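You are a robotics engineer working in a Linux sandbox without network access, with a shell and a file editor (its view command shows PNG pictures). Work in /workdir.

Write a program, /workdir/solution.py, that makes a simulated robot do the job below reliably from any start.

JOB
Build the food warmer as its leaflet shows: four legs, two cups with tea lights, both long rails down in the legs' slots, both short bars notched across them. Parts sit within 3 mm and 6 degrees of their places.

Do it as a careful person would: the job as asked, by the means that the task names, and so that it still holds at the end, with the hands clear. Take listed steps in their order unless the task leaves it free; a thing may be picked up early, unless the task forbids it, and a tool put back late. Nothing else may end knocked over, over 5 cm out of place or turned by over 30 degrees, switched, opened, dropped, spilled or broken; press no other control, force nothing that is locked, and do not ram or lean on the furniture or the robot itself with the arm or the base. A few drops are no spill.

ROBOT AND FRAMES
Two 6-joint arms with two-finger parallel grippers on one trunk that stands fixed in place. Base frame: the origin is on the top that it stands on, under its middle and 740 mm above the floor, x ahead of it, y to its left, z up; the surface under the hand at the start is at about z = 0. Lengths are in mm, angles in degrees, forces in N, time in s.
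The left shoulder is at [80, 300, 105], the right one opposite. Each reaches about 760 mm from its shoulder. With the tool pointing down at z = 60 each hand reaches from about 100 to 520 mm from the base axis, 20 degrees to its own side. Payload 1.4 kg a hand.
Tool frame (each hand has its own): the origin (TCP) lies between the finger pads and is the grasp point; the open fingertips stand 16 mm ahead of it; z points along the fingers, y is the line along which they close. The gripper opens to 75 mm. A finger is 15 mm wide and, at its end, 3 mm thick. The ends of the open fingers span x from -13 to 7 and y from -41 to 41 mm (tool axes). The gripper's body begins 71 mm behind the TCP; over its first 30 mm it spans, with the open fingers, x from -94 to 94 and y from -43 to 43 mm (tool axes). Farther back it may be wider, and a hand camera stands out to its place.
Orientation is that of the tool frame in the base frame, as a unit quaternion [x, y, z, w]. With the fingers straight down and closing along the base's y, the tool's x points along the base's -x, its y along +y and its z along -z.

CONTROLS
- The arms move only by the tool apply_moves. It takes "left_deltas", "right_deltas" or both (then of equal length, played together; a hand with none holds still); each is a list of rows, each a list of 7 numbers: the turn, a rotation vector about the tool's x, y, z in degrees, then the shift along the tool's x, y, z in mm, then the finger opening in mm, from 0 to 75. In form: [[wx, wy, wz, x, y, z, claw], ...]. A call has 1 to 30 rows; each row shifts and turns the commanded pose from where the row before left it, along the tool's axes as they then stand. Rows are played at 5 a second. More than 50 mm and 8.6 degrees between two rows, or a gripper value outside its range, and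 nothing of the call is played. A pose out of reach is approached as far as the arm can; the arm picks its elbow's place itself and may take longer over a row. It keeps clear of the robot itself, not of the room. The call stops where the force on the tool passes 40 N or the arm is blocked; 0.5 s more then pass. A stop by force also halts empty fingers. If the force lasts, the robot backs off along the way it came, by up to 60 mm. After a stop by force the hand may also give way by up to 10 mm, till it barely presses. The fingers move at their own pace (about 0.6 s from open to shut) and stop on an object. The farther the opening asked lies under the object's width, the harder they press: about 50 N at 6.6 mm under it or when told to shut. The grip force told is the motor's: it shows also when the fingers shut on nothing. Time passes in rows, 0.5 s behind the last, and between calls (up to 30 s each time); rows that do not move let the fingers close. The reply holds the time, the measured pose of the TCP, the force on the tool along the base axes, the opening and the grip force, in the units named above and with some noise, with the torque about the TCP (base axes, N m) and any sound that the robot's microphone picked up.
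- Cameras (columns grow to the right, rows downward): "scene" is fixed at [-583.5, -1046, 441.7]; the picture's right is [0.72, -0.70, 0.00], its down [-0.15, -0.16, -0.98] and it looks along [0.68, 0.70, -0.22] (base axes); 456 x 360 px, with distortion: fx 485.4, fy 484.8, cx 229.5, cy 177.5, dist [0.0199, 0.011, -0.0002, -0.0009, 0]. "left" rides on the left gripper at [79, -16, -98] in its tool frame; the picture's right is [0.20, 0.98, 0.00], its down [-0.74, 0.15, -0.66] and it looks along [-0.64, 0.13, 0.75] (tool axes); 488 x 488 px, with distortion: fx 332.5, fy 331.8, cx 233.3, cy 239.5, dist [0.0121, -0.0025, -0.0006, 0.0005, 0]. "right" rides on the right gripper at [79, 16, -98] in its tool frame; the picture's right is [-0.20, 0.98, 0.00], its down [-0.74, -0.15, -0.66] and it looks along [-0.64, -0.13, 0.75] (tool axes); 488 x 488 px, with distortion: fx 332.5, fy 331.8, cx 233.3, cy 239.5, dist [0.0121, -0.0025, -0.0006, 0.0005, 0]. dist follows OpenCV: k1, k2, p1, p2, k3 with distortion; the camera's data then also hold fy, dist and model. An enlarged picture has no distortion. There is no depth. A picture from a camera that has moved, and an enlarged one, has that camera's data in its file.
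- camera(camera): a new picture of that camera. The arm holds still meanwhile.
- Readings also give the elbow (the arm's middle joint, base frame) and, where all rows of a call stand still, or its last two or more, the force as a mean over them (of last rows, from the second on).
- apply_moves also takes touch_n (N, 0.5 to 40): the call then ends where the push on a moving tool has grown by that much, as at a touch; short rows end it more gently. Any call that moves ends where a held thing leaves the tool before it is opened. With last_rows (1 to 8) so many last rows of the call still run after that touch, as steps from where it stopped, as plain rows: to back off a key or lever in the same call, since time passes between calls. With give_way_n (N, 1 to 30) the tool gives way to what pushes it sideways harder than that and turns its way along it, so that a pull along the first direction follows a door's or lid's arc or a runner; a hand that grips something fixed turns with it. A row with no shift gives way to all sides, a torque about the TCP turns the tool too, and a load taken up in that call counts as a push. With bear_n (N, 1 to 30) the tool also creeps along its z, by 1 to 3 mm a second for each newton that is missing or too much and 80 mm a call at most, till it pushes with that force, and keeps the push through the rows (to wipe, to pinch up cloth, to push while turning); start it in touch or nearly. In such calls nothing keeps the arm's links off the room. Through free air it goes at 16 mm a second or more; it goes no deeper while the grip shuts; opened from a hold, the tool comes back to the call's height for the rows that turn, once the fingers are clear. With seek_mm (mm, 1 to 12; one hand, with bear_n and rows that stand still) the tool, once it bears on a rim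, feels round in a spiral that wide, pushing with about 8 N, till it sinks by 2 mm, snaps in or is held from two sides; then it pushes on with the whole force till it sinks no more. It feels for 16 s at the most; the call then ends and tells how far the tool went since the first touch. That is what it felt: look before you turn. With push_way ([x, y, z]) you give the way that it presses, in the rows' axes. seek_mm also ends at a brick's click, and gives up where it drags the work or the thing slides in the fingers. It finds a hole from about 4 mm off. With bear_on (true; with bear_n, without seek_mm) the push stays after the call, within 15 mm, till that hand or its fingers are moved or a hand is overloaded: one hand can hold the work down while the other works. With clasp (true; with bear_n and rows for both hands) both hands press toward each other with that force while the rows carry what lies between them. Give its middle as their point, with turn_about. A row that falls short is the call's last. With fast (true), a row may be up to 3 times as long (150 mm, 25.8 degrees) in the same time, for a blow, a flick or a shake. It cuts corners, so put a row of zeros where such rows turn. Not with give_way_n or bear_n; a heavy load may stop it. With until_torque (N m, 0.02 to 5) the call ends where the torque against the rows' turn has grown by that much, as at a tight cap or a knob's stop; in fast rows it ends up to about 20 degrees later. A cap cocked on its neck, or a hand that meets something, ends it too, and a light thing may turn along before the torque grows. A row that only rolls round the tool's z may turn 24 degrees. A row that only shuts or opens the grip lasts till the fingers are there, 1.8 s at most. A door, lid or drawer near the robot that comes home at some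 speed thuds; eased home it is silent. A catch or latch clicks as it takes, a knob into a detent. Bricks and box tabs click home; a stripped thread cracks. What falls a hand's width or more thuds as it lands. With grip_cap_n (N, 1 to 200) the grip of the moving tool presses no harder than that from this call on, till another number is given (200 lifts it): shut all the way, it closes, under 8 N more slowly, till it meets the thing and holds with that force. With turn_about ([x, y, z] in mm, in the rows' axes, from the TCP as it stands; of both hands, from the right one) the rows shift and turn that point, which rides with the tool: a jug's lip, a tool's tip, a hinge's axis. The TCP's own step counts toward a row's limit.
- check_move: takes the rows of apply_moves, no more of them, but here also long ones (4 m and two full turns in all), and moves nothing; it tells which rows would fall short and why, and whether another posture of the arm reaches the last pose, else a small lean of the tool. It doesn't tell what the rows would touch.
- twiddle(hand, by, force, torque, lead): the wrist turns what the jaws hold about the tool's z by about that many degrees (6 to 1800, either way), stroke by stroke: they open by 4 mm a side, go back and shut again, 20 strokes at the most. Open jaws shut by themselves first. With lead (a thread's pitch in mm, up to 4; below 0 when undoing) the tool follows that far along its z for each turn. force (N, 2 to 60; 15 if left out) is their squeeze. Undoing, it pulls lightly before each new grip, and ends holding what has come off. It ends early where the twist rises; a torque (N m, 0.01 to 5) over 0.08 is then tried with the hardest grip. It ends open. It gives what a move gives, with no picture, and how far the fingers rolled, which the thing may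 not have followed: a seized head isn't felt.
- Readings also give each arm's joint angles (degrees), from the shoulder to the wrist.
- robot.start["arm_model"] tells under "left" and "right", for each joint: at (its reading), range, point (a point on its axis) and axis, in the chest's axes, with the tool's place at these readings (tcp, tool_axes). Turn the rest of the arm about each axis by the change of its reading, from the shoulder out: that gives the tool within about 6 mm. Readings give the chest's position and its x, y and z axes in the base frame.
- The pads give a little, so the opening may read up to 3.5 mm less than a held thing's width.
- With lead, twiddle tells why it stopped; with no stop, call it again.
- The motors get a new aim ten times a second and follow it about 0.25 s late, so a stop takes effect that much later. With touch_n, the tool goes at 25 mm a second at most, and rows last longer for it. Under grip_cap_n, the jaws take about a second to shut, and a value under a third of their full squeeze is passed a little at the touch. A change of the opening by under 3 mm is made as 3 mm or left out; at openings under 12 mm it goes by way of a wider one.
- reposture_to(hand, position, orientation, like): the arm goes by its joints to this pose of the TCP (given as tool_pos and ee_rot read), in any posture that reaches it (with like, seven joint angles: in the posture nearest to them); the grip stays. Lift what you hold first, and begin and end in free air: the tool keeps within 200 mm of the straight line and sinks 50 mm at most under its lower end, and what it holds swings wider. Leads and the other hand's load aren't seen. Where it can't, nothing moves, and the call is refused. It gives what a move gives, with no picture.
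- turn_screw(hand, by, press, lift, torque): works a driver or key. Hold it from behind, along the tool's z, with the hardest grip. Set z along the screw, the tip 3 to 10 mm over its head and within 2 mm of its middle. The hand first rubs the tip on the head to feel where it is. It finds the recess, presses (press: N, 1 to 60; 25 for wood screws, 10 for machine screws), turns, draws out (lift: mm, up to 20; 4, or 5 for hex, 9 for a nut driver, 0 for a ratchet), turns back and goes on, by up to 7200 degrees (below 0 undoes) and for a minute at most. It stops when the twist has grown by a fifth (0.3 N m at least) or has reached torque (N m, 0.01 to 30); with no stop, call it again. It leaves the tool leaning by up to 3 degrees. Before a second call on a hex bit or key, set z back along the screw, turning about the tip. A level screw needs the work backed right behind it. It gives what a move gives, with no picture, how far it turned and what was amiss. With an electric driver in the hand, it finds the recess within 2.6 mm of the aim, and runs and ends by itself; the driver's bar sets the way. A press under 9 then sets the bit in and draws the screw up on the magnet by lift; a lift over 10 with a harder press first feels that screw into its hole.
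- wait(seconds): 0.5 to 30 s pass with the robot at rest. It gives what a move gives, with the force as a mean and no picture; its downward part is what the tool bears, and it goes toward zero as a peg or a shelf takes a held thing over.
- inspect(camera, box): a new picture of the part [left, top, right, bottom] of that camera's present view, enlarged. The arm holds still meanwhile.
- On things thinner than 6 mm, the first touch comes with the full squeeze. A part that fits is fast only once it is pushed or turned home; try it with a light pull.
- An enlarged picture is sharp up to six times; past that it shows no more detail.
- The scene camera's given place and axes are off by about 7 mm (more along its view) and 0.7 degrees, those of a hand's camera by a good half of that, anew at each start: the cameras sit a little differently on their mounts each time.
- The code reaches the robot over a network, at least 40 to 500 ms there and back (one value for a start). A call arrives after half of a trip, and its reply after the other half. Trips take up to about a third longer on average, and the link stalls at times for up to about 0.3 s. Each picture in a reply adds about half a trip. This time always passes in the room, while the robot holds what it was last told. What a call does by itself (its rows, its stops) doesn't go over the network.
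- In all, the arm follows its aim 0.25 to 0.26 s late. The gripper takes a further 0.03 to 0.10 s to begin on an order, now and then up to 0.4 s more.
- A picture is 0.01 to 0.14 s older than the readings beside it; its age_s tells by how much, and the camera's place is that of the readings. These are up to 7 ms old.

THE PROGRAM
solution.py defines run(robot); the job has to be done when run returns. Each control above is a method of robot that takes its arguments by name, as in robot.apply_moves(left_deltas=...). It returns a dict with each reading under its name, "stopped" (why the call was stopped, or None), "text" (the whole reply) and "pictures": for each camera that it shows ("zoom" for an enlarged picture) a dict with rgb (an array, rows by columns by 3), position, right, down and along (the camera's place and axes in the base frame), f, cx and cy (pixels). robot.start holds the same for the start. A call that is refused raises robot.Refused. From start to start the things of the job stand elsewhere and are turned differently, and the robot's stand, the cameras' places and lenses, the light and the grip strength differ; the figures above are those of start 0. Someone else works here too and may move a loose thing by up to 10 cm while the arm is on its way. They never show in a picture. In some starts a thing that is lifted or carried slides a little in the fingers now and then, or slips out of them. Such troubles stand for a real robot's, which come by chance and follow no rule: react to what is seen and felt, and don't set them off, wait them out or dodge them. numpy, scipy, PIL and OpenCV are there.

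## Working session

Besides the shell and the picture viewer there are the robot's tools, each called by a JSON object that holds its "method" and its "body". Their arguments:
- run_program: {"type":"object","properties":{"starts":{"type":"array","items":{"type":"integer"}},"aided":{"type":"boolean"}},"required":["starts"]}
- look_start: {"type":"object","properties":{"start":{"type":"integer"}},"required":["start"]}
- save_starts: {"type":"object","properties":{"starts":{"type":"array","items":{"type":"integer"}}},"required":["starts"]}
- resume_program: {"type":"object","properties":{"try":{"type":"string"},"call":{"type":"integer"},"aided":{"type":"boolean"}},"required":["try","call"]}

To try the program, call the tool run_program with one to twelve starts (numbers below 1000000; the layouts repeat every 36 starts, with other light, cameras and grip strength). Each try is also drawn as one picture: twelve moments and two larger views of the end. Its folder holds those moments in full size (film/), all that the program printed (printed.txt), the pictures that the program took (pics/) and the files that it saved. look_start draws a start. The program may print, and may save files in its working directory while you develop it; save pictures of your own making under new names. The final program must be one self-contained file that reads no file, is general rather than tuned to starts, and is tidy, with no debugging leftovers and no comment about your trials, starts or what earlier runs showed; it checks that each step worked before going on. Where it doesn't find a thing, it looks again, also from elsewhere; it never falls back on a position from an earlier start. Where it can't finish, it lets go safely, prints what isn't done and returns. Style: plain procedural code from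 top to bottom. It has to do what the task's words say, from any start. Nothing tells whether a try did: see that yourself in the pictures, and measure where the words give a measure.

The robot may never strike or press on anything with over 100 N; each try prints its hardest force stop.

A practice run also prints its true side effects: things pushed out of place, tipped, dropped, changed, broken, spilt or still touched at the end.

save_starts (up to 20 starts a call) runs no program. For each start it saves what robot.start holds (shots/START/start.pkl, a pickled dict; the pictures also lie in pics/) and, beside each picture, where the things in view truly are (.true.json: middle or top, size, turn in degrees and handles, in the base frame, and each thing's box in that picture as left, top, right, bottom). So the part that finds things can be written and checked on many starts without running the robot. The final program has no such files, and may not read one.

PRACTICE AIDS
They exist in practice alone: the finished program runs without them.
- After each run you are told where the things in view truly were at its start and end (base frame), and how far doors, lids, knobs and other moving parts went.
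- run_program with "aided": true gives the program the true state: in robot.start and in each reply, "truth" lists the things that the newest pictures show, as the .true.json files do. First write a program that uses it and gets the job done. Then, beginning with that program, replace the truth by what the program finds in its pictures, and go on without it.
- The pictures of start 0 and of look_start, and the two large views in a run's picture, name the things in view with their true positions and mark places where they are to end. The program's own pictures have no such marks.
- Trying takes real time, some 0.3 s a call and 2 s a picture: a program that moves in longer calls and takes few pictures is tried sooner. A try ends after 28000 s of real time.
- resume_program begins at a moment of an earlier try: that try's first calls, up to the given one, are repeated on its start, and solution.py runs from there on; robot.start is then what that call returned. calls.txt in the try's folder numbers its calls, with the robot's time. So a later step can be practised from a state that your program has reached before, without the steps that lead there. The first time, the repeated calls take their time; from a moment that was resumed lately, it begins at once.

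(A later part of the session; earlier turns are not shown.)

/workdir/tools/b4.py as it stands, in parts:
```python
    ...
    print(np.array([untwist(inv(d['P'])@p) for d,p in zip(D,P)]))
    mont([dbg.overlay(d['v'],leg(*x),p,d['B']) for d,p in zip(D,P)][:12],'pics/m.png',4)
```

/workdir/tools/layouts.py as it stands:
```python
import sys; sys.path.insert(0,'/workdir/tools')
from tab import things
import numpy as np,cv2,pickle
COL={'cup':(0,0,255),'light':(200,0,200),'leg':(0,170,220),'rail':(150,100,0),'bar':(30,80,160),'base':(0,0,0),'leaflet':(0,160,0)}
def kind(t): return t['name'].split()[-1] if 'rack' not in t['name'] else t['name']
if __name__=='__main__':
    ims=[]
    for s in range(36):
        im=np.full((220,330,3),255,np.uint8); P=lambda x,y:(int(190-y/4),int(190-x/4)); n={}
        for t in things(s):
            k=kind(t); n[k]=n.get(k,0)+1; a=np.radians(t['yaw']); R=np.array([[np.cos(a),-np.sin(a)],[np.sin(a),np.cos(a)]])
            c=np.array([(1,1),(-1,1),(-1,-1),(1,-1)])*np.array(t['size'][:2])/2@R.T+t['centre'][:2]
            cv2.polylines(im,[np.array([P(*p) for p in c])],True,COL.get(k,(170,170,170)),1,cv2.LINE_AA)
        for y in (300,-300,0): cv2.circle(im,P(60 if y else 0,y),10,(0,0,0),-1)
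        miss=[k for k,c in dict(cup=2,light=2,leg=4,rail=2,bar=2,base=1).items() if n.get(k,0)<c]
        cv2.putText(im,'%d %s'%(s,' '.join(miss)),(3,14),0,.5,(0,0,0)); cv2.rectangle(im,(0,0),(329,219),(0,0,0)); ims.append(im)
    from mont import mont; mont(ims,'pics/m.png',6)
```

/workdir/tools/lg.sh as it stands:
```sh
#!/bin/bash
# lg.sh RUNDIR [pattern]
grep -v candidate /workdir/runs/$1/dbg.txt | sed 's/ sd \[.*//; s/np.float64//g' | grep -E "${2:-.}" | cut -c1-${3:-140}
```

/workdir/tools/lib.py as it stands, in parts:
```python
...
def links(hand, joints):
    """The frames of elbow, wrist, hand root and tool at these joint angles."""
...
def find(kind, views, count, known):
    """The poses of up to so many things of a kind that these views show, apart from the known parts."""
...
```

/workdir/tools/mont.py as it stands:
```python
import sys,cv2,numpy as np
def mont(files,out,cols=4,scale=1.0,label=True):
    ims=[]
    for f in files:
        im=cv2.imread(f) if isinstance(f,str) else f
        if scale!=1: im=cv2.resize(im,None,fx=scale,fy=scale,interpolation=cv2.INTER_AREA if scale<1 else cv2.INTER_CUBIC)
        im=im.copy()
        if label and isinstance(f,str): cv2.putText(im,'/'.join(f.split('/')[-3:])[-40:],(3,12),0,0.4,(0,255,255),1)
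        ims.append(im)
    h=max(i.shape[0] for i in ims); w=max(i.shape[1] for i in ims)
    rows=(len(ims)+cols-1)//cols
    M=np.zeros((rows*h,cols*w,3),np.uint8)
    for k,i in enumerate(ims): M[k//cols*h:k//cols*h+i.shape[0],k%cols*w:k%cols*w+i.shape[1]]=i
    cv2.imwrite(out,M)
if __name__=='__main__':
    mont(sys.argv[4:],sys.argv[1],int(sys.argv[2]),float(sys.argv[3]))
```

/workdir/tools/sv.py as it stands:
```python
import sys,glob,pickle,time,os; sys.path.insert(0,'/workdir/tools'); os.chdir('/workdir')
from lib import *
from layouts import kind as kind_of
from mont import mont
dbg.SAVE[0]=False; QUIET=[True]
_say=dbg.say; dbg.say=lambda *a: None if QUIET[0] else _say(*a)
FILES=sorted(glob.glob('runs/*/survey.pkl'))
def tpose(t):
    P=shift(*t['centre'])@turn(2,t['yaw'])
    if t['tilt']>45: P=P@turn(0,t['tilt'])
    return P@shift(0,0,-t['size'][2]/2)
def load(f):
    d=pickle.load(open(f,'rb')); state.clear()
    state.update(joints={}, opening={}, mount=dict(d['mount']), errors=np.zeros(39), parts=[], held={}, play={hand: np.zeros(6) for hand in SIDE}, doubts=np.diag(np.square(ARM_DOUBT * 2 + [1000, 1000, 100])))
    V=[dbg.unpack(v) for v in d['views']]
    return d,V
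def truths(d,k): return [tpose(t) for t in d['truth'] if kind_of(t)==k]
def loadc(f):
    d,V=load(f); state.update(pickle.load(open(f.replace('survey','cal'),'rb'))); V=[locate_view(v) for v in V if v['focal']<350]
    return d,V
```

```bash
cd /workdir && for s in 0 3 7 10 6 14; do echo == $s; tools/lg.sh 022_start$s "TROUBLE|SLID|CHECK (rail|bar)|PASSED.*height [2-9]|PASSED.*height [12][0-9]" 175 | sed 's/  */ /g; s/\[ /[/g' | uniq -f2 | head -24 | cut -c1-135; done
```

```text
== 0
[183 313s] PASSED light 15 height 2.45 [-1.22 -0.19 2.45 -0.12 0.33 0.09]
[218 360s] PASSED light 15 height 2.86 [-0.47 1.24 2.86 -0. 0.01 0.02]
[252 405s] TROUBLE something is in the way of the left hand
[467 708s] CHECK rail 0.76 [-0.48 0.28 -0.28 0.36 -0.04 0.01] free 0.79 [1.72 0.51 -1.7 0.12 -0.51 -0.09]
[470 714s] CHECK rail 0.82 [0.05 0.3 -0.19 0.96 0.1 0.17] free 0.83 [0.09 0.48 -0.39 0.91 0.31 0.37]
[518 794s] CHECK rail 0.82 [1.93 0.26 -0. 0.16 0.09 -0.04] free 0.82 [1.36 2.58 -0.25 0.62 -8.92 179.77]
[522 802s] CHECK rail 0.77 [0.62 0.32 -0.18 0.95 -0.01 -0.09] free 0.78 [0.65 0.62 -0.48 -0.3 -1.34 179.71]
[560 861s] CHECK bar 0.79 [-0.22 0.04 -0.15 0.35 0.07 0.17] free 0.81 [1.27 0.22 -1.88 0.13 -0.48 0.08]
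[563 867s] CHECK bar 0.86 [-0.5 -0.52 -0.36 -2.57 -0.07 -0.08] free 0.87 [-0.67 -0.66 -0.56 -2.47 -0.42 0.21]
[609 938s] CHECK bar 0.73 [-0.26 -0.56 -0.1 -0.1 0.01 0.12] free 0.74 [1.04 -0.65 -1.45 0.1 -0.5 0.16]
[612 944s] CHECK bar 0.84 [-0.45 -0.3 -0.03 2.02 0.06 0.15] free 0.84 [-0.31 -0.36 0.06 2.11 0.32 0.42]
== 3
[187 348s] PASSED light 15 height 3.09 [-0.21 0.29 3.09 -0.01 0.23 -0.02]
[222 398s] PASSED light 15 height 2.25 [0.54 1.13 2.25 0.19 -0.26 0.24]
[374 635s] SLID leg 0.61 [-0.82 0.12 2.78 0.17 0.61 0.42]
[378 644s] SLID leg 0.61 [-1.32 0.22 3.55 0.24 0.86 0.44]
[383 656s] SLID leg 0.62 [-1.23 0.21 2.36 -0.18 -0.86 0.13]
[445 761s] CHECK rail 0.76 [0.69 0.39 0.02 0.27 0.02 -0.34] free 0.78 [1.08 3.34 0.58 7.54 -0.07 -0.34]
[448 767s] CHECK rail 0.81 [-0.41 0.34 -0.05 1.32 0.06 -0.32] free 0.81 [-0.4 0.41 -0.12 0.15 -2.04 179.72]
[487 836s] CHECK rail 0.77 [1.6 -0.45 -0.01 0.1 0.04 -0.04] free 0.77 [2.56 1.87 0.94 5.95 -0.13 -0.05]
[490 844s] CHECK rail 0.82 [0.96 -0.5 -0.27 1.31 0.04 -0.02] free 0.83 [0.99 -0.41 -0.41 1.23 0.15 0.07]
[530 916s] CHECK bar 0.77 [-0.78 -0.39 -0.11 0.36 0.02 0.7 ] free 0.77 [1.78 -0.19 -1.87 0.15 -0.16 0.68]
[533 923s] CHECK bar 0.85 [-0.73 -1.01 -0.16 -2.08 -0.07 0.73] free 0.85 [-0.84 -1.02 -0.17 -2.1 -0.37 1.02]
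[582 1005s] CHECK bar 0.74 [-0.48 -0.59 -0.05 -0.09 -0. 0.52] free 0.75 [0.71 -0.65 -1.04 0.01 -0.21 0.53]
[585 1013s] CHECK bar 0.85 [-0.41 0.1 -0.17 1.4 0.02 0.39] free 0.85 [-0.44 0.11 -0.19 1.39 -0.05 0.33]
== 7
[186 360s] PASSED light 15 height 2.80 [0.16 -0.8 2.8 0.38 0.07 0.22]
[198 381s] TROUBLE a light does not sit in its place
[229 428s] PASSED light 15 height 3.60 [-0.09 -1.09 3.6 -0.63 0.19 0.08]
[263 480s] PASSED light 15 height 3.68 [0.21 -0.52 3.68 -0.4 -0.36 -0.26]
[508 896s] PASSED rail 14 height 4.06 [-0. -0.39 1.77 -0.68 1.46 0.25]
[523 921s] PASSED rail 4 height 2.47 [-0.64 0.29 1.89 0.61 0.37 0.03]
[538 948s] CHECK rail 0.71 [0.06 -1.05 0.07 -2.63 0.01 0.09] free 0.72 [-1.78 -1. 1.65 -2.81 0.52 0.08]
[541 953s] CHECK rail 0.83 [0.28 0.27 -0.21 -1.39 0.03 0.14] free 0.84 [0.29 0.09 -0.41 -1.27 -0.05 0.24]
[575 1007s] CHECK rail 0.71 [-0.55 -1.01 -0.03 -2.72 0.01 -0.05] free 0.71 [-1.8 -0.98 1.01 -2.86 0.37 -0.06]
[578 1013s] CHECK rail 0.82 [-0.31 0.05 -0.39 -1.56 0.02 -0.08] free 0.83 [-0.29 -0.08 -0.54 -1.46 0.07 -0.13]
[617 1082s] CHECK bar 0.77 [0.56 -0.2 -0.08 -0.12 -0.02 0.12] free 0.77 [-1.61 -0.33 -1.68 -0.29 0.13 -179.89]
[620 1090s] CHECK bar 0.84 [-0.04 -0.25 -0.34 1.57 0.28 -0.93] free 0.91 [0.73 -0.25 -0.34 -3.29 2.6 -179.49]
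[624 1099s] CHECK bar 0.87 [0.45 0.42 -0.23 2.4 -0.02 0.06] free 0.88 [0.44 0.72 -0.56 0.09 3.62 -179.95]
[644 1125s] TROUBLE the left arm did not get through: stopped in row 10 (left hand): the held thing left the tool; the commanded pose i
[683 1193s] CHECK bar 0.77 [0.6 0.37 -0.14 -0.12 -0. 0.38] free 0.79 [-2.48 0.17 -1.84 -0.4 0.16 -179.66]
[686 1200s] CHECK bar 0.84 [0.57 1.02 -0.39 2.95 0.03 0.24] free 0.85 [0.66 1.21 -0.58 2.87 0.21 0.45]
== 10
[116 246s] SLID cup 0.77 [1.11 0.11 0.85 -0.14 0.47 -0. ]
[183 341s] PASSED light 15 height 4.65 [1.57 0.27 4.65 -0.12 -0.26 -0.09]
[443 719s] CHECK rail 0.62 [-2.29 -0.05 -0.57 0.62 -0.09 0.07] free 0.77 [3.92 0.64 -4.8 -0.19 -1.53 -0.25]
[446 725s] CHECK rail 0.83 [-0.59 -0.63 -0.39 -1.73 0.07 0.04] free 0.83 [-0.55 -0.86 -0.64 -1.6 0.16 -0.05]
[449 732s] CHECK rail 0.84 [-0.91 -0.58 -0.17 -1.12 0.04 0.2 ] free 0.85 [-0.63 -1.16 -1.14 -0.89 -0.35 0.46]
[501 818s] CHECK rail 0.68 [-0.06 -0.37 -0.49 0.33 -0.2 0.25] free 0.77 [3.49 -0.04 -2.22 -0.08 -0.79 0.11]
[504 826s] CHECK rail 0.81 [0.48 -0.49 -0.38 -1.49 0.06 -0.03] free 0.82 [0.56 -0.61 -0.58 -1.38 0.13 -0.09]
[508 835s] CHECK rail 0.86 [0.75 -0.6 -0.23 -1.2 0.08 -0.07] free 0.87 [0.78 -0.66 -0.35 -1.17 0.21 -0.15]
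[555 911s] CHECK bar 0.80 [-0.13 -0.25 -0.08 -0.26 -0.01 -0.64] free 0.82 [2.69 -0.53 -2.79 0.06 -1.12 -0.45]
[558 917s] CHECK bar 0.82 [-0.27 -0.48 -0.27 -1.36 -0.03 -0.5 ] free 0.83 [-0.15 -0.62 -0.45 -1.24 0.13 -0.65]
[559 920s] TROUBLE the right arm did not get through: it fell short
[599 982s] TROUBLE the left arm did not get through: it fell short
[637 1042s] CHECK bar 0.78 [-0.38 0.39 -0.17 -0.17 -0.02 -0.65] free 0.76 [-4.21 0.22 -1.51 -0.08 -0.08 179.3 ]
[642 1050s] CHECK bar 0.77 [0.1 -0.29 -0.28 -2. 0.03 -0.52] free 0.79 [0.01 -0.45 -0.43 -0.2 3.13 179.62]
== 6
[238 416s] TROUBLE something is in the way of the left hand
[457 755s] CHECK rail 0.77 [0.25 2.31 -0.02 4.31 0. -0.08] free 0.77 [0.85 2.29 0.52 4.41 -0.17 -0.09]
[460 761s] CHECK rail 0.84 [-0.73 0.21 -0.16 1.15 0.06 -0.09] free 0.85 [-0.74 0.27 -0.23 0.14 -1.72 179.93]
[474 784s] TROUBLE something is in the way of the right hand
[474 784s] TROUBLE no rail is within reach
== 14
[187 340s] TROUBLE a light is no longer where it was
[395 674s] TROUBLE a leg does not sit in its place
[505 872s] CHECK rail 0.77 [0.33 0.35 0.04 0.02 0.01 -0.08] free 0.80 [0.93 2.61 0.69 5.63 -0.14 -0.09]
[508 877s] CHECK rail 0.83 [-0.17 -0.03 -0.11 1.19 0.05 -0.08] free 0.83 [-0.17 0.05 -0.21 0.17 -1.83 179.96]
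[508 877s] TROUBLE no rail is within reach
```

View /workdir/runs/022_start7/film.png

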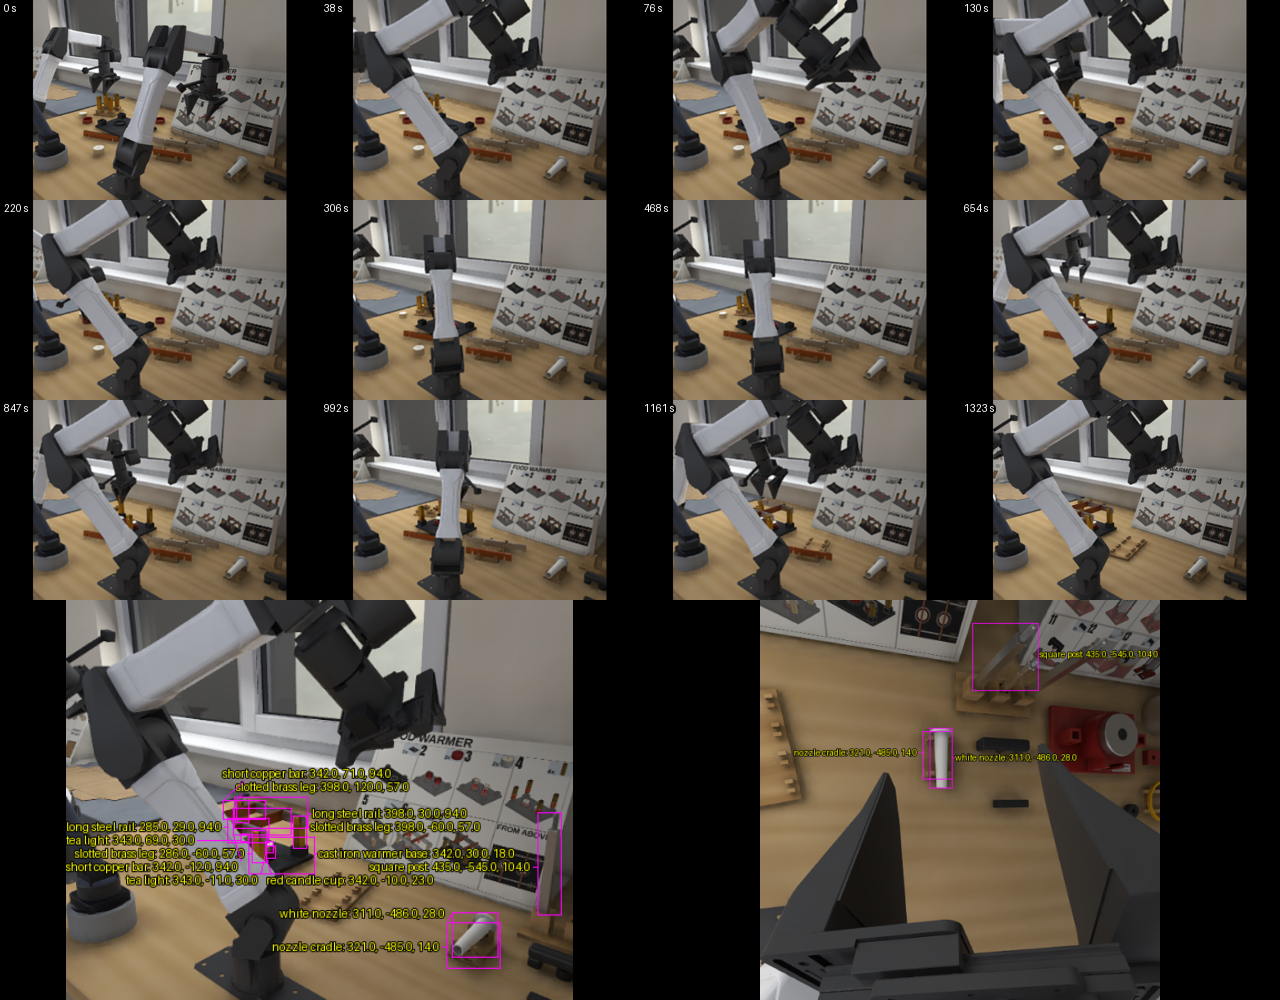

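```bash
cd /workdir && rng(){ tools/lg.sh $1 . 200 | sed 's/  */ /g; s/\[ /[/g' | awk -F'[][ ]+' -v a=$2 -v b=$3 '$2>=a && $2<=b' | cut -c1-${4:-130}; }; declare -f rng > tools/rng.sh; rng 022_start0 226 262; echo; rng 022_start6 222 245; echo;  rng 022_start6 460 474 | head -14; echo; rng 022_start10 558 600 | head -50
```

```text
[228 372s] fit 176 leg share 0.60 off [3.01 0.46 -0.25 0.63 -0.23 -4.67]
[229 374s] fit 177 leg share 0.61 off [-1.37 0.1 1. -0.04 0.33 0.58]
[229 374s] sight 0.61 leg(415,230) e[6. 0. 0.] y-1 t0
[231 376s] fit 178 leg share 0.62 off [1.11 -0.49 -0.27 -0.19 -0. -0.66]
[232 377s] fit 179 leg share 0.54 off [-0.36 0.55 0.65 0.06 -0.37 0.69]
[232 377s] sight 0.54 leg(416,230) e[7. 0. 1.] y-0 t1
[232 377s] settle 0 [0.03 -0.71 -0.32 0.09 0.01 0.01]
[235 380s] settle 2 [-0.32 0.54 -0. 0.42 -0.16 -0.15]
[236 382s] gripped leg 17.60
[237 384s] CK 237 placed 4 held [('left', 'leg')]
[237 384s] travel left gap 30 3 1 0 [-41.01 47.39 -61.5 80.93 -18.14 37.16]
[241 390s] fit 180 leg share 0.75 off [-0.4 -0.44 -0.31 -0.39 1.06 0.16]
[241 390s] fit 181 warmer share 0.84 off [0.09 -0.19 -0.05 -0.05 -0.02 -0.13]
[252 405s] TROUBLE something is in the way of the left hand
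[252 405s] CK 252 placed 4 held [('left', 'leg')]
[252 405s] travel left gap 30 3 1 0 [-40.83 44.91 -56.71 77.97 -18.61 37.38]
[256 409s] fit 182 leg share 0.75 off [0.05 -0.38 -0.08 -0.39 0.11 0.09]
[256 409s] fit 183 warmer share 0.83 off [0.45 -0.21 -0.17 -0.04 -0.02 -0.18]

[225 398s] fit 169 leg share 0.72 off [1.11 -0.46 0.38 -0.21 -0.7 0.14]
[225 398s] fit 170 warmer share 0.83 off [0.68 -0.31 0.2 -0.08 -0.1 0. ]
[238 416s] TROUBLE something is in the way of the left hand
[238 416s] CK 238 placed 4 held [('left', 'leg')]
[238 416s] travel left gap 30 3 1 0 [-42.32 44.36 -56.81 84.28 -19.2 42.3 ]
[242 421s] fit 171 leg share 0.69 off [0.82 -0.27 0.24 -0.01 -0.85 0.07]
[242 421s] fit 172 warmer share 0.83 off [-0.66 -0.92 0.05 -0.13 0.03 -0.05]

[460 760s] fit 250 warmer share 0.78 off [-0.63 1.14 -0.39 0.2 0.19 -0.05]
[460 760s] fit 251 rail share 0.84 off [-0.6 -0.08 -0.16 1.15 0.06 -0.07]
[460 761s] fit 252 rail share 0.85 off [-0.18 -0.76 0.26 -1. -0.37 0.07]
[460 761s] CHECK rail 0.84 [-0.73 0.21 -0.16 1.15 0.06 -0.09] free 0.85 [-0.74 0.27 -0.23 0.14 -1.72 179.93]
[460 761s] CK 460 placed 9 held []
[460 761s] jobs rail []
[460 764s] detours [('right', (16.3)), ('right', (16.1)), ('right', (15.9)), ('right', (16.3)), ('right', (15.8)), ('right', (13.2
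[460 764s] travel right gap 30 0 1 9 [6.51 19.67 11.05 47.93 11.85 -69.2 ]
[463 771s] fit 253 rail share 0.67 off [3.41 -3.94 0.31 0.08 0.27 2.33]
[464 772s] fit 254 rail share 0.62 off [-0.56 0.76 -0.23 0.39 -0.15 -0.33]
[464 772s] sight 0.62 rail(453,-235) e[1. -5. -4.] y-1 t83
[466 774s] fit 255 rail share 0.68 off [-0.16 0.04 0.11 0.48 0.15 0.04]
[467 776s] fit 256 rail share 0.66 off [-0.52 0.58 -0.13 -0.2 -0.16 -0.28]
[467 776s] sight 0.66 rail(452,-236) e[0. -6. -3.] y-1 t84

[558 916s] fit 290 warmer share 0.68 off [0.95 -0.96 -1.18 -0.32 -0.41 -0.15]
[558 916s] fit 291 bar share 0.82 off [0.03 -0.55 -0.27 -1.36 -0.04 0.34]
[558 917s] fit 292 bar share 0.83 off [-1.64 -0.4 0.67 -1.53 0.58 -0.16]
[558 917s] CHECK bar 0.82 [-0.27 -0.48 -0.27 -1.36 -0.03 -0.5 ] free 0.83 [-0.15 -0.62 -0.45 -1.24 0.13 -0.65]
[558 917s] CK 558 placed 11 held []
[558 917s] jobs bar [('right', 11, (3.0))]
[558 917s] travel right gap 30 0 1 8 [-0.21 -36.33 55.02 71.42 21.99 -88.01]
[559 920s] TROUBLE the right arm did not get through: it fell short
[559 920s] CK 559 placed 11 held []
[559 920s] travel right gap 30 0 1 0 [-60. -36. 8. 81. 24. 108.]
[562 925s] jobs bar [('right', 11, (4.7))]
[562 925s] travel right gap 30 0 1 8 [-5.95 -35.47 55.58 72.41 29. -94.3 ]
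[565 930s] TROUBLE the right arm did not get through: it fell short
[565 930s] CK 565 placed 11 held []
[565 930s] travel right gap 30 1 1 0 [-60. -36. 8. 81. 24. 108.]
[566 931s] TROUBLE the right arm did not get through: it fell short
[566 931s] CK 566 placed 11 held []
[566 931s] travel right gap 30 1 1 0 [-60. -36. 8. 81. 24. 108.]
[567 931s] TROUBLE the right arm did not get through: it fell short
[567 931s] CK 567 placed 11 held []
[567 931s] travel right gap 30 1 1 0 [-60. -36. 8. 81. 24. 108.]
[571 936s] jobs bar [('right', 11, (5.9))]
[571 936s] travel right gap 30 0 1 8 [-11.83 -34.06 55.08 74.7 28.71 -100.99]
[574 941s] TROUBLE the right arm did not get through: it fell short
[574 941s] CK 574 placed 11 held []
[574 941s] travel right gap 30 1 1 0 [-60. -36. 8. 81. 24. 108.]
[578 947s] jobs bar [('right', 11, (7.1))]
[578 947s] travel right gap 30 0 1 7 [1.18 -36.64 50.2 75.99 21.96 -86.52]
[580 952s] TROUBLE the right arm did not get through: it fell short
[580 952s] CK 580 placed 11 held []
[580 952s] travel right gap 30 0 1 0 [-60. -36. 8. 81. 24. 108.]
[583 956s] jobs bar [('right', 11, (7.2))]
[583 956s] travel right gap 30 0 1 7 [8.36 -36.26 49.45 75.36 14.78 -79.31]
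[584 959s] TROUBLE the right arm did not get through: it fell short
[584 959s] CK 584 placed 11 held []
[584 959s] travel right gap 30 0 1 0 [-60. -36. 8. 81. 24. 108.]
[587 963s] jobs bar [('right', 11, (9.9))]
[587 963s] travel right gap 30 0 1 6 [-22.66 -30.34 48.5 86.08 33.89 -114.63]
[590 968s] TROUBLE the right arm did not get through: it fell short
[590 968s] CK 590 placed 11 held []
[590 968s] travel right gap 30 4 1 0 [-60. -36. 8. 81. 24. 108.]
[594 973s] jobs bar [('left', 11, (10.9))]
[594 973s] travel left gap 30 0 1 0 [-74.3 38.48 -25.62 44.28 -13.72 15.59]
[597 979s] fit 293 bar share 0.74 off [0.11 4.84 -5.39 -0.03 -0.34 0.22]
[598 980s] fit 294 bar share 0.80 off [-0.27 0.04 0.23 0.56 -0.09 -0.08]
[598 980s] sight 0.80 bar(182,-255) e[8. 2. -2.] y0 t1
[599 982s] TROUBLE the left arm did not get through: it fell short
[599 982s] CK 599 placed 11 held []
[599 982s] travel left gap 30 3 1 0 [60. -36. 8. 81. -24. -108.]
```

```bash
cd /workdir && python - <<'E'
import pickle,numpy as np,re
np.set_printoptions(precision=1,suppress=True,linewidth=170)
d=pickle.load(open('runs/022_start10/log.pkl','rb'))
for e in d['log']:
    if e['call'] in (559,565,566,567,568,574,580,584,590,599):
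        h='left' if e['call']==599 else 'right'
        t=e['r']['text']; t=t[:t.find('time:')] if 'time:' in t else t
        print(e['call'],'aim',e['aim'][h],'q',e['q'][h],e['r'][h+'_tool_pos'],'|',t.strip()[:420].replace('\n',' '))
d=pickle.load(open('runs/022_start0/log.pkl','rb'))
for e in d['led']:
    if 237<e['call']<256: print(e['call'],'end',e['end'],'miss',e['q']+e['play']-e['end'],e['moving']*1,'sag',e['sag'])
E
```

```text
559 aim [ -1.  -51.4  33.3  89.1  23.1 -89. ] q [  2.3 -48.2  30.3  86.8  19.5 -80.3] [178.6, -280.5, 181.8] | 
565 aim [ -5.9 -33.8  56.6  71.   29.  -94.3] q [ -2.9 -49.4  35.8  87.3  29.1 -91.6] [174.4, -263.2, 162.2] | 
566 aim [ -2.9 -52.7  32.2  89.4  29.1 -91.6] q [ -1.  -49.8  35.8  87.4  29.  -89.3] [170.7, -260.0, 162.1] | 
567 aim [ -1.  -53.   32.1  89.5  29.  -89.3] q [  2.2 -52.5  35.2  87.4  28.6 -86.4] [164.5, -255.0, 168.2] | 
568 aim [  2.2 -55.4  31.5  89.5  28.6 -86.4] q [  8.  -55.9  31.9  87.2  25.6 -80.6] [158.1, -253.1, 187.7] | 
574 aim [ -11.8  -32.4   56.1   73.2   28.7 -101. ] q [ -8.6 -51.9  36.5  87.1  28.5 -97.7] [178.8, -276.5, 164.1] | 
580 aim [  1.9 -50.3  32.1  89.5  20.8 -87.4] q [  2.8 -49.8  31.   86.7  20.9 -77.2] [172.6, -275.3, 180.5] | 
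584 aim [  2.7 -47.7  28.8  88.7  14.4 -62.7] q [  3.9 -47.3  28.3  86.6  14.5 -56. ] [167.7, -286.4, 185.7] | 
590 aim [ -23.4  -28.7   49.5   84.6   35.1 -115.6] q [ -22.8  -44.5   44.3   88.6   34.8 -114.6] [180.5, -283.5, 121.2] | 
599 aim [-76.2  51.5 -36.4  40.4 -11.4  13.8] q [-75.9  48.6 -33.4  41.5 -12.6  14.5] [173.1, -254.7, 50.4] | 
238 end [-11.    3.2   8.9  54.2  -1.6   5.1] miss [ 0.   0.6  0.8 -0.4 -0.   0. ] [0 1 1 1 0 0] sag [ 0.1 -0.4 -0.2  0.1 -0.1  0.2]
239 end [-41.   47.4 -61.5  80.9 -18.1  37.2] miss [-0.  -0.2  1.6  0.1 -0.1  0.7] [1 1 1 1 1 1] sag [ 0.1 -0.4 -0.2  0.1 -0.1  0.2]
242 end [-40.8  39.7 -33.2  60.9 -18.7  37.4] miss [ 0.2  1.  -0.5  1.7  0.   0. ] [1 1 1 1 1 1] sag [ 0.1 -0.4 -0.2  0.1 -0.1  0.2]
243 end [-40.6  40.5 -33.8  61.3 -19.2  37.5] miss [0.1 0.2 0.  0.9 0.1 0. ] [0 1 0 1 1 0] sag [ 0.1 -0.4 -0.2  0.1 -0.1  0.2]
244 end [-40.5  40.5 -33.8  61.3 -19.5  37.5] miss [0.  0.1 0.3 0.5 0.1 0. ] [0 1 0 1 1 0] sag [ 0.1 -0.5 -0.2 -0.2 -0.1  0.2]
245 end [-40.5  40.3 -33.5  61.1 -19.4  37.5] miss [ 0.   0.3 -0.1  0.4  0.   0. ] [0 1 0 1 0 0] sag [ 0.1 -0.5 -0.2 -0.3 -0.1  0.2]
246 end [-40.5  40.4 -33.5  61.1 -19.4  37.2] miss [ 0.   0.3  0.2  0.1  0.  -0. ] [0 1 0 1 0 1] sag [ 0.1 -0.6 -0.2 -0.4 -0.1  0.2]
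247 end [-40.5  40.2 -33.3  61.1 -19.8  38.7] miss [ 0.   0.3  0.4 -0.2  0.3  0. ] [0 1 0 0 1 1] sag [ 0.1 -0.8 -0.2 -0.4 -0.1  0.2]
248 end [-40.5  40.  -32.9  61.  -20.   39.4] miss [ 0.   0.7 -0.5  0.2  0.   0.2] [0 1 0 0 1 1] sag [ 0.1 -0.9 -0.2 -0.4 -0.2  0.2]
249 end [-40.4  40.3 -33.4  61.2 -19.9  38.9] miss [ 0.   0.3  0.2 -0.1  0.   0.3] [0 1 0 0 0 1] sag [ 0.1 -1.1 -0.2 -0.4 -0.2  0.1]
250 end [-40.4  40.1 -33.2  61.1 -19.9  39.2] miss [ 0.   0.4  0.2 -0.1 -0.   0. ] [0 1 0 0 0 0] sag [ 0.1 -1.2 -0.2 -0.4 -0.2  0. ]
251 end [-40.4  40.  -32.9  61.  -20.   39.4] miss [0.  0.5 0.  0.  0.  0.1] [0 1 0 0 0 1] sag [ 0.1 -1.3 -0.2 -0.4 -0.2  0. ]
252 end [-40.4  40.  -32.9  61.  -20.   39.5] miss [ 0.   0.5  0.  -0.1  0.   0. ] [0 1 0 0 0 0] sag [ 0.1 -1.5 -0.2 -0.4 -0.2  0. ]
253 end [-40.4  44.3 -50.   74.2 -20.   39.5] miss [ 0.  -0.6  1.9 -1.   0.   0.1] [0 1 1 1 0 0] sag [ 0.1 -0.4 -0.2  0.1 -0.1  0.2]
254 end [-40.8  44.9 -56.7  78.  -18.6  37.4] miss [-0.3 -0.1  1.2  0.5  0.4  0. ] [1 1 1 1 1 1] sag [ 0.1 -0.4 -0.2  0.1 -0.1  0.2]
```

```bash
cd /workdir && python - <<'E'
import pickle,numpy as np,re
np.set_printoptions(precision=2,suppress=True,linewidth=170)
for run,a,b in (('022_start0',238,275),('022_start6',225,240)):
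  d=pickle.load(open(f'runs/{run}/log.pkl','rb'))
  for e in d['led']:
    if a<e['call']<b: print(e['call'],'j2 goal %.2f q %.2f aim-q %.2f drag %.2f sag %.2f way %d'%(e['end'][1],e['q'][1],e['aim'][1]-e['q'][1],e['drag'][1],e['sag'][1],e['way'][1]*e['moving'][1]),'| j3 goal %.2f q %.2f aim-q %.2f drag %.2f sag %.2f way %d'%(e['end'][2],e['q'][2],e['aim'][2]-e['q'][2],e['drag'][2],e['sag'][2],e['way'][2]*e['moving'][2]))
d=pickle.load(open('runs/022_start10/log.pkl','rb'))
for e in d['log']:
    if e['call'] in (559,565,599): print(e['r']['text'][-420:],'\n')
E
```

```text
239 j2 goal 47.39 q 47.21 aim-q 1.10 drag 1.28 sag -0.39 way 1 | j3 goal -61.50 q -59.98 aim-q -2.75 drag 0.97 sag -0.22 way -1
242 j2 goal 39.70 q 40.67 aim-q -2.68 drag 1.28 sag -0.39 way -1 | j3 goal -33.25 q -33.76 aim-q 1.30 drag 0.97 sag -0.22 way 1
243 j2 goal 40.49 q 40.73 aim-q -1.94 drag 1.28 sag -0.39 way -1 | j3 goal -33.79 q -33.75 aim-q 0.35 drag 0.97 sag -0.22 way 0
244 j2 goal 40.50 q 40.54 aim-q -1.89 drag 1.32 sag -0.50 way -1 | j3 goal -33.78 q -33.44 aim-q 0.04 drag 0.97 sag -0.22 way 0
245 j2 goal 40.32 q 40.69 aim-q -2.24 drag 1.32 sag -0.52 way -1 | j3 goal -33.47 q -33.56 aim-q 0.16 drag 0.97 sag -0.22 way 0
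246 j2 goal 40.36 q 40.69 aim-q -2.36 drag 1.36 sag -0.64 way -1 | j3 goal -33.53 q -33.25 aim-q -0.14 drag 0.97 sag -0.22 way 0
247 j2 goal 40.22 q 40.45 aim-q -2.44 drag 1.41 sag -0.78 way -1 | j3 goal -33.28 q -32.87 aim-q -0.53 drag 0.97 sag -0.22 way 0
248 j2 goal 40.00 q 40.75 aim-q -3.07 drag 1.44 sag -0.85 way -1 | j3 goal -32.90 q -33.41 aim-q 0.01 drag 0.97 sag -0.22 way 0
249 j2 goal 40.28 q 40.56 aim-q -2.91 drag 1.51 sag -1.09 way -1 | j3 goal -33.38 q -33.12 aim-q -0.28 drag 0.97 sag -0.22 way 0
250 j2 goal 40.14 q 40.55 aim-q -3.16 drag 1.54 sag -1.18 way -1 | j3 goal -33.15 q -32.90 aim-q -0.49 drag 0.97 sag -0.22 way 0
251 j2 goal 40.02 q 40.52 aim-q -3.47 drag 1.60 sag -1.34 way -1 | j3 goal -32.93 q -32.92 aim-q -0.48 drag 0.97 sag -0.22 way 0
252 j2 goal 40.02 q 40.46 aim-q -3.67 drag 1.66 sag -1.53 way -1 | j3 goal -32.93 q -32.89 aim-q -0.51 drag 0.97 sag -0.22 way 0
253 j2 goal 44.29 q 43.75 aim-q 1.90 drag 1.72 sag -0.39 way 1 | j3 goal -49.97 q -48.07 aim-q -3.13 drag 0.97 sag -0.22 way -1
254 j2 goal 44.91 q 44.87 aim-q 1.40 drag 1.72 sag -0.39 way 1 | j3 goal -56.71 q -55.51 aim-q -2.42 drag 0.97 sag -0.22 way -1
257 j2 goal 39.58 q 40.28 aim-q -2.84 drag 1.72 sag -0.39 way -1 | j3 goal -33.01 q -33.03 aim-q 0.80 drag 0.97 sag -0.22 way 1
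258 j2 goal 40.09 q 40.05 aim-q -2.10 drag 1.72 sag -0.39 way -1 | j3 goal -33.06 q -32.55 aim-q -0.11 drag 0.97 sag -0.22 way 0
259 j2 goal 39.83 q 40.02 aim-q -2.32 drag 1.72 sag -0.39 way -1 | j3 goal -32.58 q -32.46 aim-q -0.20 drag 0.97 sag -0.22 way 0
260 j2 goal 39.78 q 40.20 aim-q -2.68 drag 1.75 sag -0.48 way -1 | j3 goal -32.49 q -32.87 aim-q 0.21 drag 0.97 sag -0.22 way 0
261 j2 goal 39.96 q 40.05 aim-q -2.54 drag 1.80 sag -0.62 way -1 | j3 goal -32.84 q -32.63 aim-q -0.04 drag 0.97 sag -0.22 way 0
262 j2 goal 39.85 q 40.04 aim-q -2.68 drag 1.81 sag -0.65 way -1 | j3 goal -32.66 q -32.54 aim-q -0.12 drag 0.97 sag -0.22 way 0
263 j2 goal 39.98 q 39.99 aim-q -2.63 drag 1.84 sag -0.75 way -1 | j3 goal -32.89 q -32.57 aim-q -1.54 drag 0.97 sag -0.22 way -1
264 j2 goal 40.02 q 40.03 aim-q -1.91 drag 1.84 sag -0.76 way 0 | j3 goal -32.57 q -32.61 aim-q -0.93 drag 1.02 sag -0.35 way 0
265 j2 goal 40.02 q 40.21 aim-q -2.04 drag 1.84 sag -0.76 way 0 | j3 goal -32.58 q -32.94 aim-q -0.59 drag 1.02 sag -0.35 way 0
266 j2 goal 40.18 q 40.06 aim-q -1.72 drag 1.84 sag -0.76 way 0 | j3 goal -32.91 q -32.68 aim-q -0.85 drag 1.02 sag -0.35 way 0
267 j2 goal 40.09 q 40.04 aim-q -1.71 drag 1.84 sag -0.76 way 0 | j3 goal -32.71 q -32.68 aim-q -0.86 drag 1.02 sag -0.35 way 0
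268 j2 goal 40.07 q 39.97 aim-q -1.63 drag 1.84 sag -0.76 way 0 | j3 goal -32.71 q -32.60 aim-q -0.94 drag 1.02 sag -0.35 way 0
271 j2 goal 40.45 q 40.83 aim-q 0.74 drag 1.84 sag -0.76 way 1 | j3 goal -32.34 q -32.76 aim-q -0.51 drag 1.02 sag -0.35 way 0
272 j2 goal 40.12 q 40.47 aim-q -2.98 drag 1.84 sag -0.76 way -1 | j3 goal -29.72 q -29.21 aim-q 0.18 drag 1.02 sag -0.35 way 1
273 j2 goal 40.01 q 39.31 aim-q -1.94 drag 1.84 sag -0.76 way -1 | j3 goal -26.58 q -26.03 aim-q 0.15 drag 1.02 sag -0.35 way 1
226 j2 goal 36.76 q 37.82 aim-q -2.26 drag 1.14 sag -0.03 way -1 | j3 goal -29.05 q -29.54 aim-q 1.19 drag 1.12 sag -0.45 way 1
227 j2 goal 37.52 q 37.88 aim-q -1.56 drag 1.14 sag -0.03 way -1 | j3 goal -29.57 q -29.62 aim-q 0.30 drag 1.12 sag -0.45 way 0
228 j2 goal 37.53 q 37.84 aim-q -1.70 drag 1.19 sag -0.18 way -1 | j3 goal -29.59 q -29.54 aim-q 0.13 drag 1.12 sag -0.45 way 0
229 j2 goal 37.50 q 37.90 aim-q -1.97 drag 1.23 sag -0.31 way -1 | j3 goal -29.57 q -29.65 aim-q 0.25 drag 1.12 sag -0.45 way 0
230 j2 goal 37.52 q 37.86 aim-q -2.11 drag 1.28 sag -0.47 way -1 | j3 goal -29.62 q -29.66 aim-q 0.23 drag 1.12 sag -0.45 way 0
231 j2 goal 37.53 q 37.82 aim-q -2.26 drag 1.33 sag -0.61 way -1 | j3 goal -29.63 q -29.62 aim-q 0.18 drag 1.12 sag -0.45 way 0
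232 j2 goal 37.53 q 37.61 aim-q -2.22 drag 1.37 sag -0.73 way -1 | j3 goal -29.63 q -29.28 aim-q -0.15 drag 1.12 sag -0.45 way 0
233 j2 goal 37.35 q 37.60 aim-q -2.43 drag 1.38 sag -0.77 way -1 | j3 goal -29.31 q -29.30 aim-q -0.14 drag 1.12 sag -0.45 way 0
234 j2 goal 37.35 q 37.60 aim-q -2.58 drag 1.42 sag -0.88 way -1 | j3 goal -29.31 q -29.33 aim-q -0.11 drag 1.12 sag -0.45 way 0
235 j2 goal 37.35 q 37.68 aim-q -2.81 drag 1.46 sag -0.99 way -1 | j3 goal -29.31 q -29.46 aim-q 0.02 drag 1.12 sag -0.45 way 0
236 j2 goal 37.42 q 37.64 aim-q -2.88 drag 1.50 sag -1.13 way -1 | j3 goal -29.43 q -29.38 aim-q -0.05 drag 1.12 sag -0.45 way 0
237 j2 goal 37.41 q 37.56 aim-q -2.95 drag 1.54 sag -1.23 way -1 | j3 goal -29.41 q -29.29 aim-q -0.15 drag 1.12 sag -0.45 way 0
238 j2 goal 37.35 q 37.55 aim-q -3.08 drag 1.56 sag -1.29 way -1 | j3 goal -29.32 q -29.30 aim-q -0.14 drag 1.12 sag -0.45 way 0
239 j2 goal 40.75 q 41.27 aim-q 1.07 drag 1.59 sag -0.03 way 1 | j3 goal -45.10 q -45.12 aim-q -1.59 drag 1.12 sag -0.45 way -1
rce: 0.0
right_joint angles: [2.3, -48.3, 0.0, 120.3, 86.8, 70.4, -80.4]
right_elbow: [-116.9, -307.1, 280.9]
right hand out of reach, approached as far as the arm can: row 16 (row 16: joint 4 at its end (1 is at the shoulder); short by 8.0 mm and 4.0 degrees)
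right joints allow a turn about the tool's z of: [90.0, 0.0]
chest position: [0.1, -0.0, 105.1]
chest axes: [[1.0, 0.0, 0.0], [0.0, 1.0, 0.0], [0.0, 0.0, 1.0]] 

rce: 0.1
right_joint angles: [-2.9, -49.4, 0.0, 125.8, 87.3, 60.9, -91.6]
right_elbow: [-119.6, -291.0, 277.0]
right hand out of reach, approached as far as the arm can: row 2 (row 2: joint 4 at its end (1 is at the shoulder); short by 9.0 mm and 3.0 degrees)
right joints allow a turn about the tool's z of: [130.0, 0.0]
chest position: [0.1, -0.0, 105.1]
chest axes: [[1.0, 0.0, 0.0], [0.0, 1.0, 0.0], [0.0, 0.0, 1.0]] 

_ee_rot: [0.919, 0.157, 0.299, 0.203]
right_wrist_force: [1.5, 1.5, -1.9]
right_ft_torque: [-0.07, -0.01, -0.04]
right_opening: 75.0
right_gripper_force: 0.0
right_joint angles: [-59.7, -35.4, 0.0, 98.8, 79.9, 67.1, 108.5]
right_elbow: [-6.8, -185.0, 320.2]
left joints allow a turn about the tool's z of: [100.0, -130.0]
chest position: [0.1, -0.0, 105.1]
chest axes: [[1.0, 0.0, 0.0], [0.0, 1.0, 0.0], [0.0, 0.0, 1.0]] 
```

```bash
cd /workdir && cat > /tmp/f.py <<'E'
import sys; sys.path.insert(0,'/workdir/tools')
from sv import *
import matplotlib; matplotlib.use('Agg'); import matplotlib.pyplot as plt
d=pickle.load(open('runs/022_start10/log.pkl','rb'))
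for e in d['log']:
    if e['call']==599: print([l for l in e['r']['text'].split('\n') if 'reach' in l or 'stop' in l])
fig,ax=plt.subplots(3,4,figsize=(18,12))
for k,(run,h) in enumerate([('022_start0','left'),('022_start6','left'),('022_start7','left'),('022_start3','left')]):
    d=pickle.load(open(f'runs/{run}/log.pkl','rb')); Q={e['call']:e['q'][h] for e in d['log']}; calls=sorted(Q)
    for e in d['led']:
        if e['hand']!=h or not e['free']: continue
        q=e['q']; dq=q-Q[calls[calls.index(e['call'])-1]]; L=links(h,q); P=L[3][:3,3]
        lever=[norm(P[:2]-(60,300)), norm(P[:2]-L[0][:2,3]),  np.hypot(*(P[:2]-L[1][:2,3]))]
        for j in (1,2,3):
            if not e['moving'][j]: continue
            moved=dq[j]*e['way'][j]
            ax[j-1,k].plot(lever[j-1],e['aim'][j]-q[j],'.' if moved>0.15 else 'x',color=('r' if moved>1 else 'orange') if e['way'][j]>0 else ('b' if moved>1 else 'c'))
for a in ax.ravel(): a.grid()
plt.tight_layout(); plt.savefig('pics/m.png',dpi=70)
E
python /tmp/f.py
```

```text
Traceback (most recent call last):
  File "/tmp/f.py", line 3, in <module>
    import matplotlib; matplotlib.use('Agg'); import matplotlib.pyplot as plt
    ^^^^^^^^^^^^^^^^^
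ModuleNotFoundError: No module named 'matplotlib'
```

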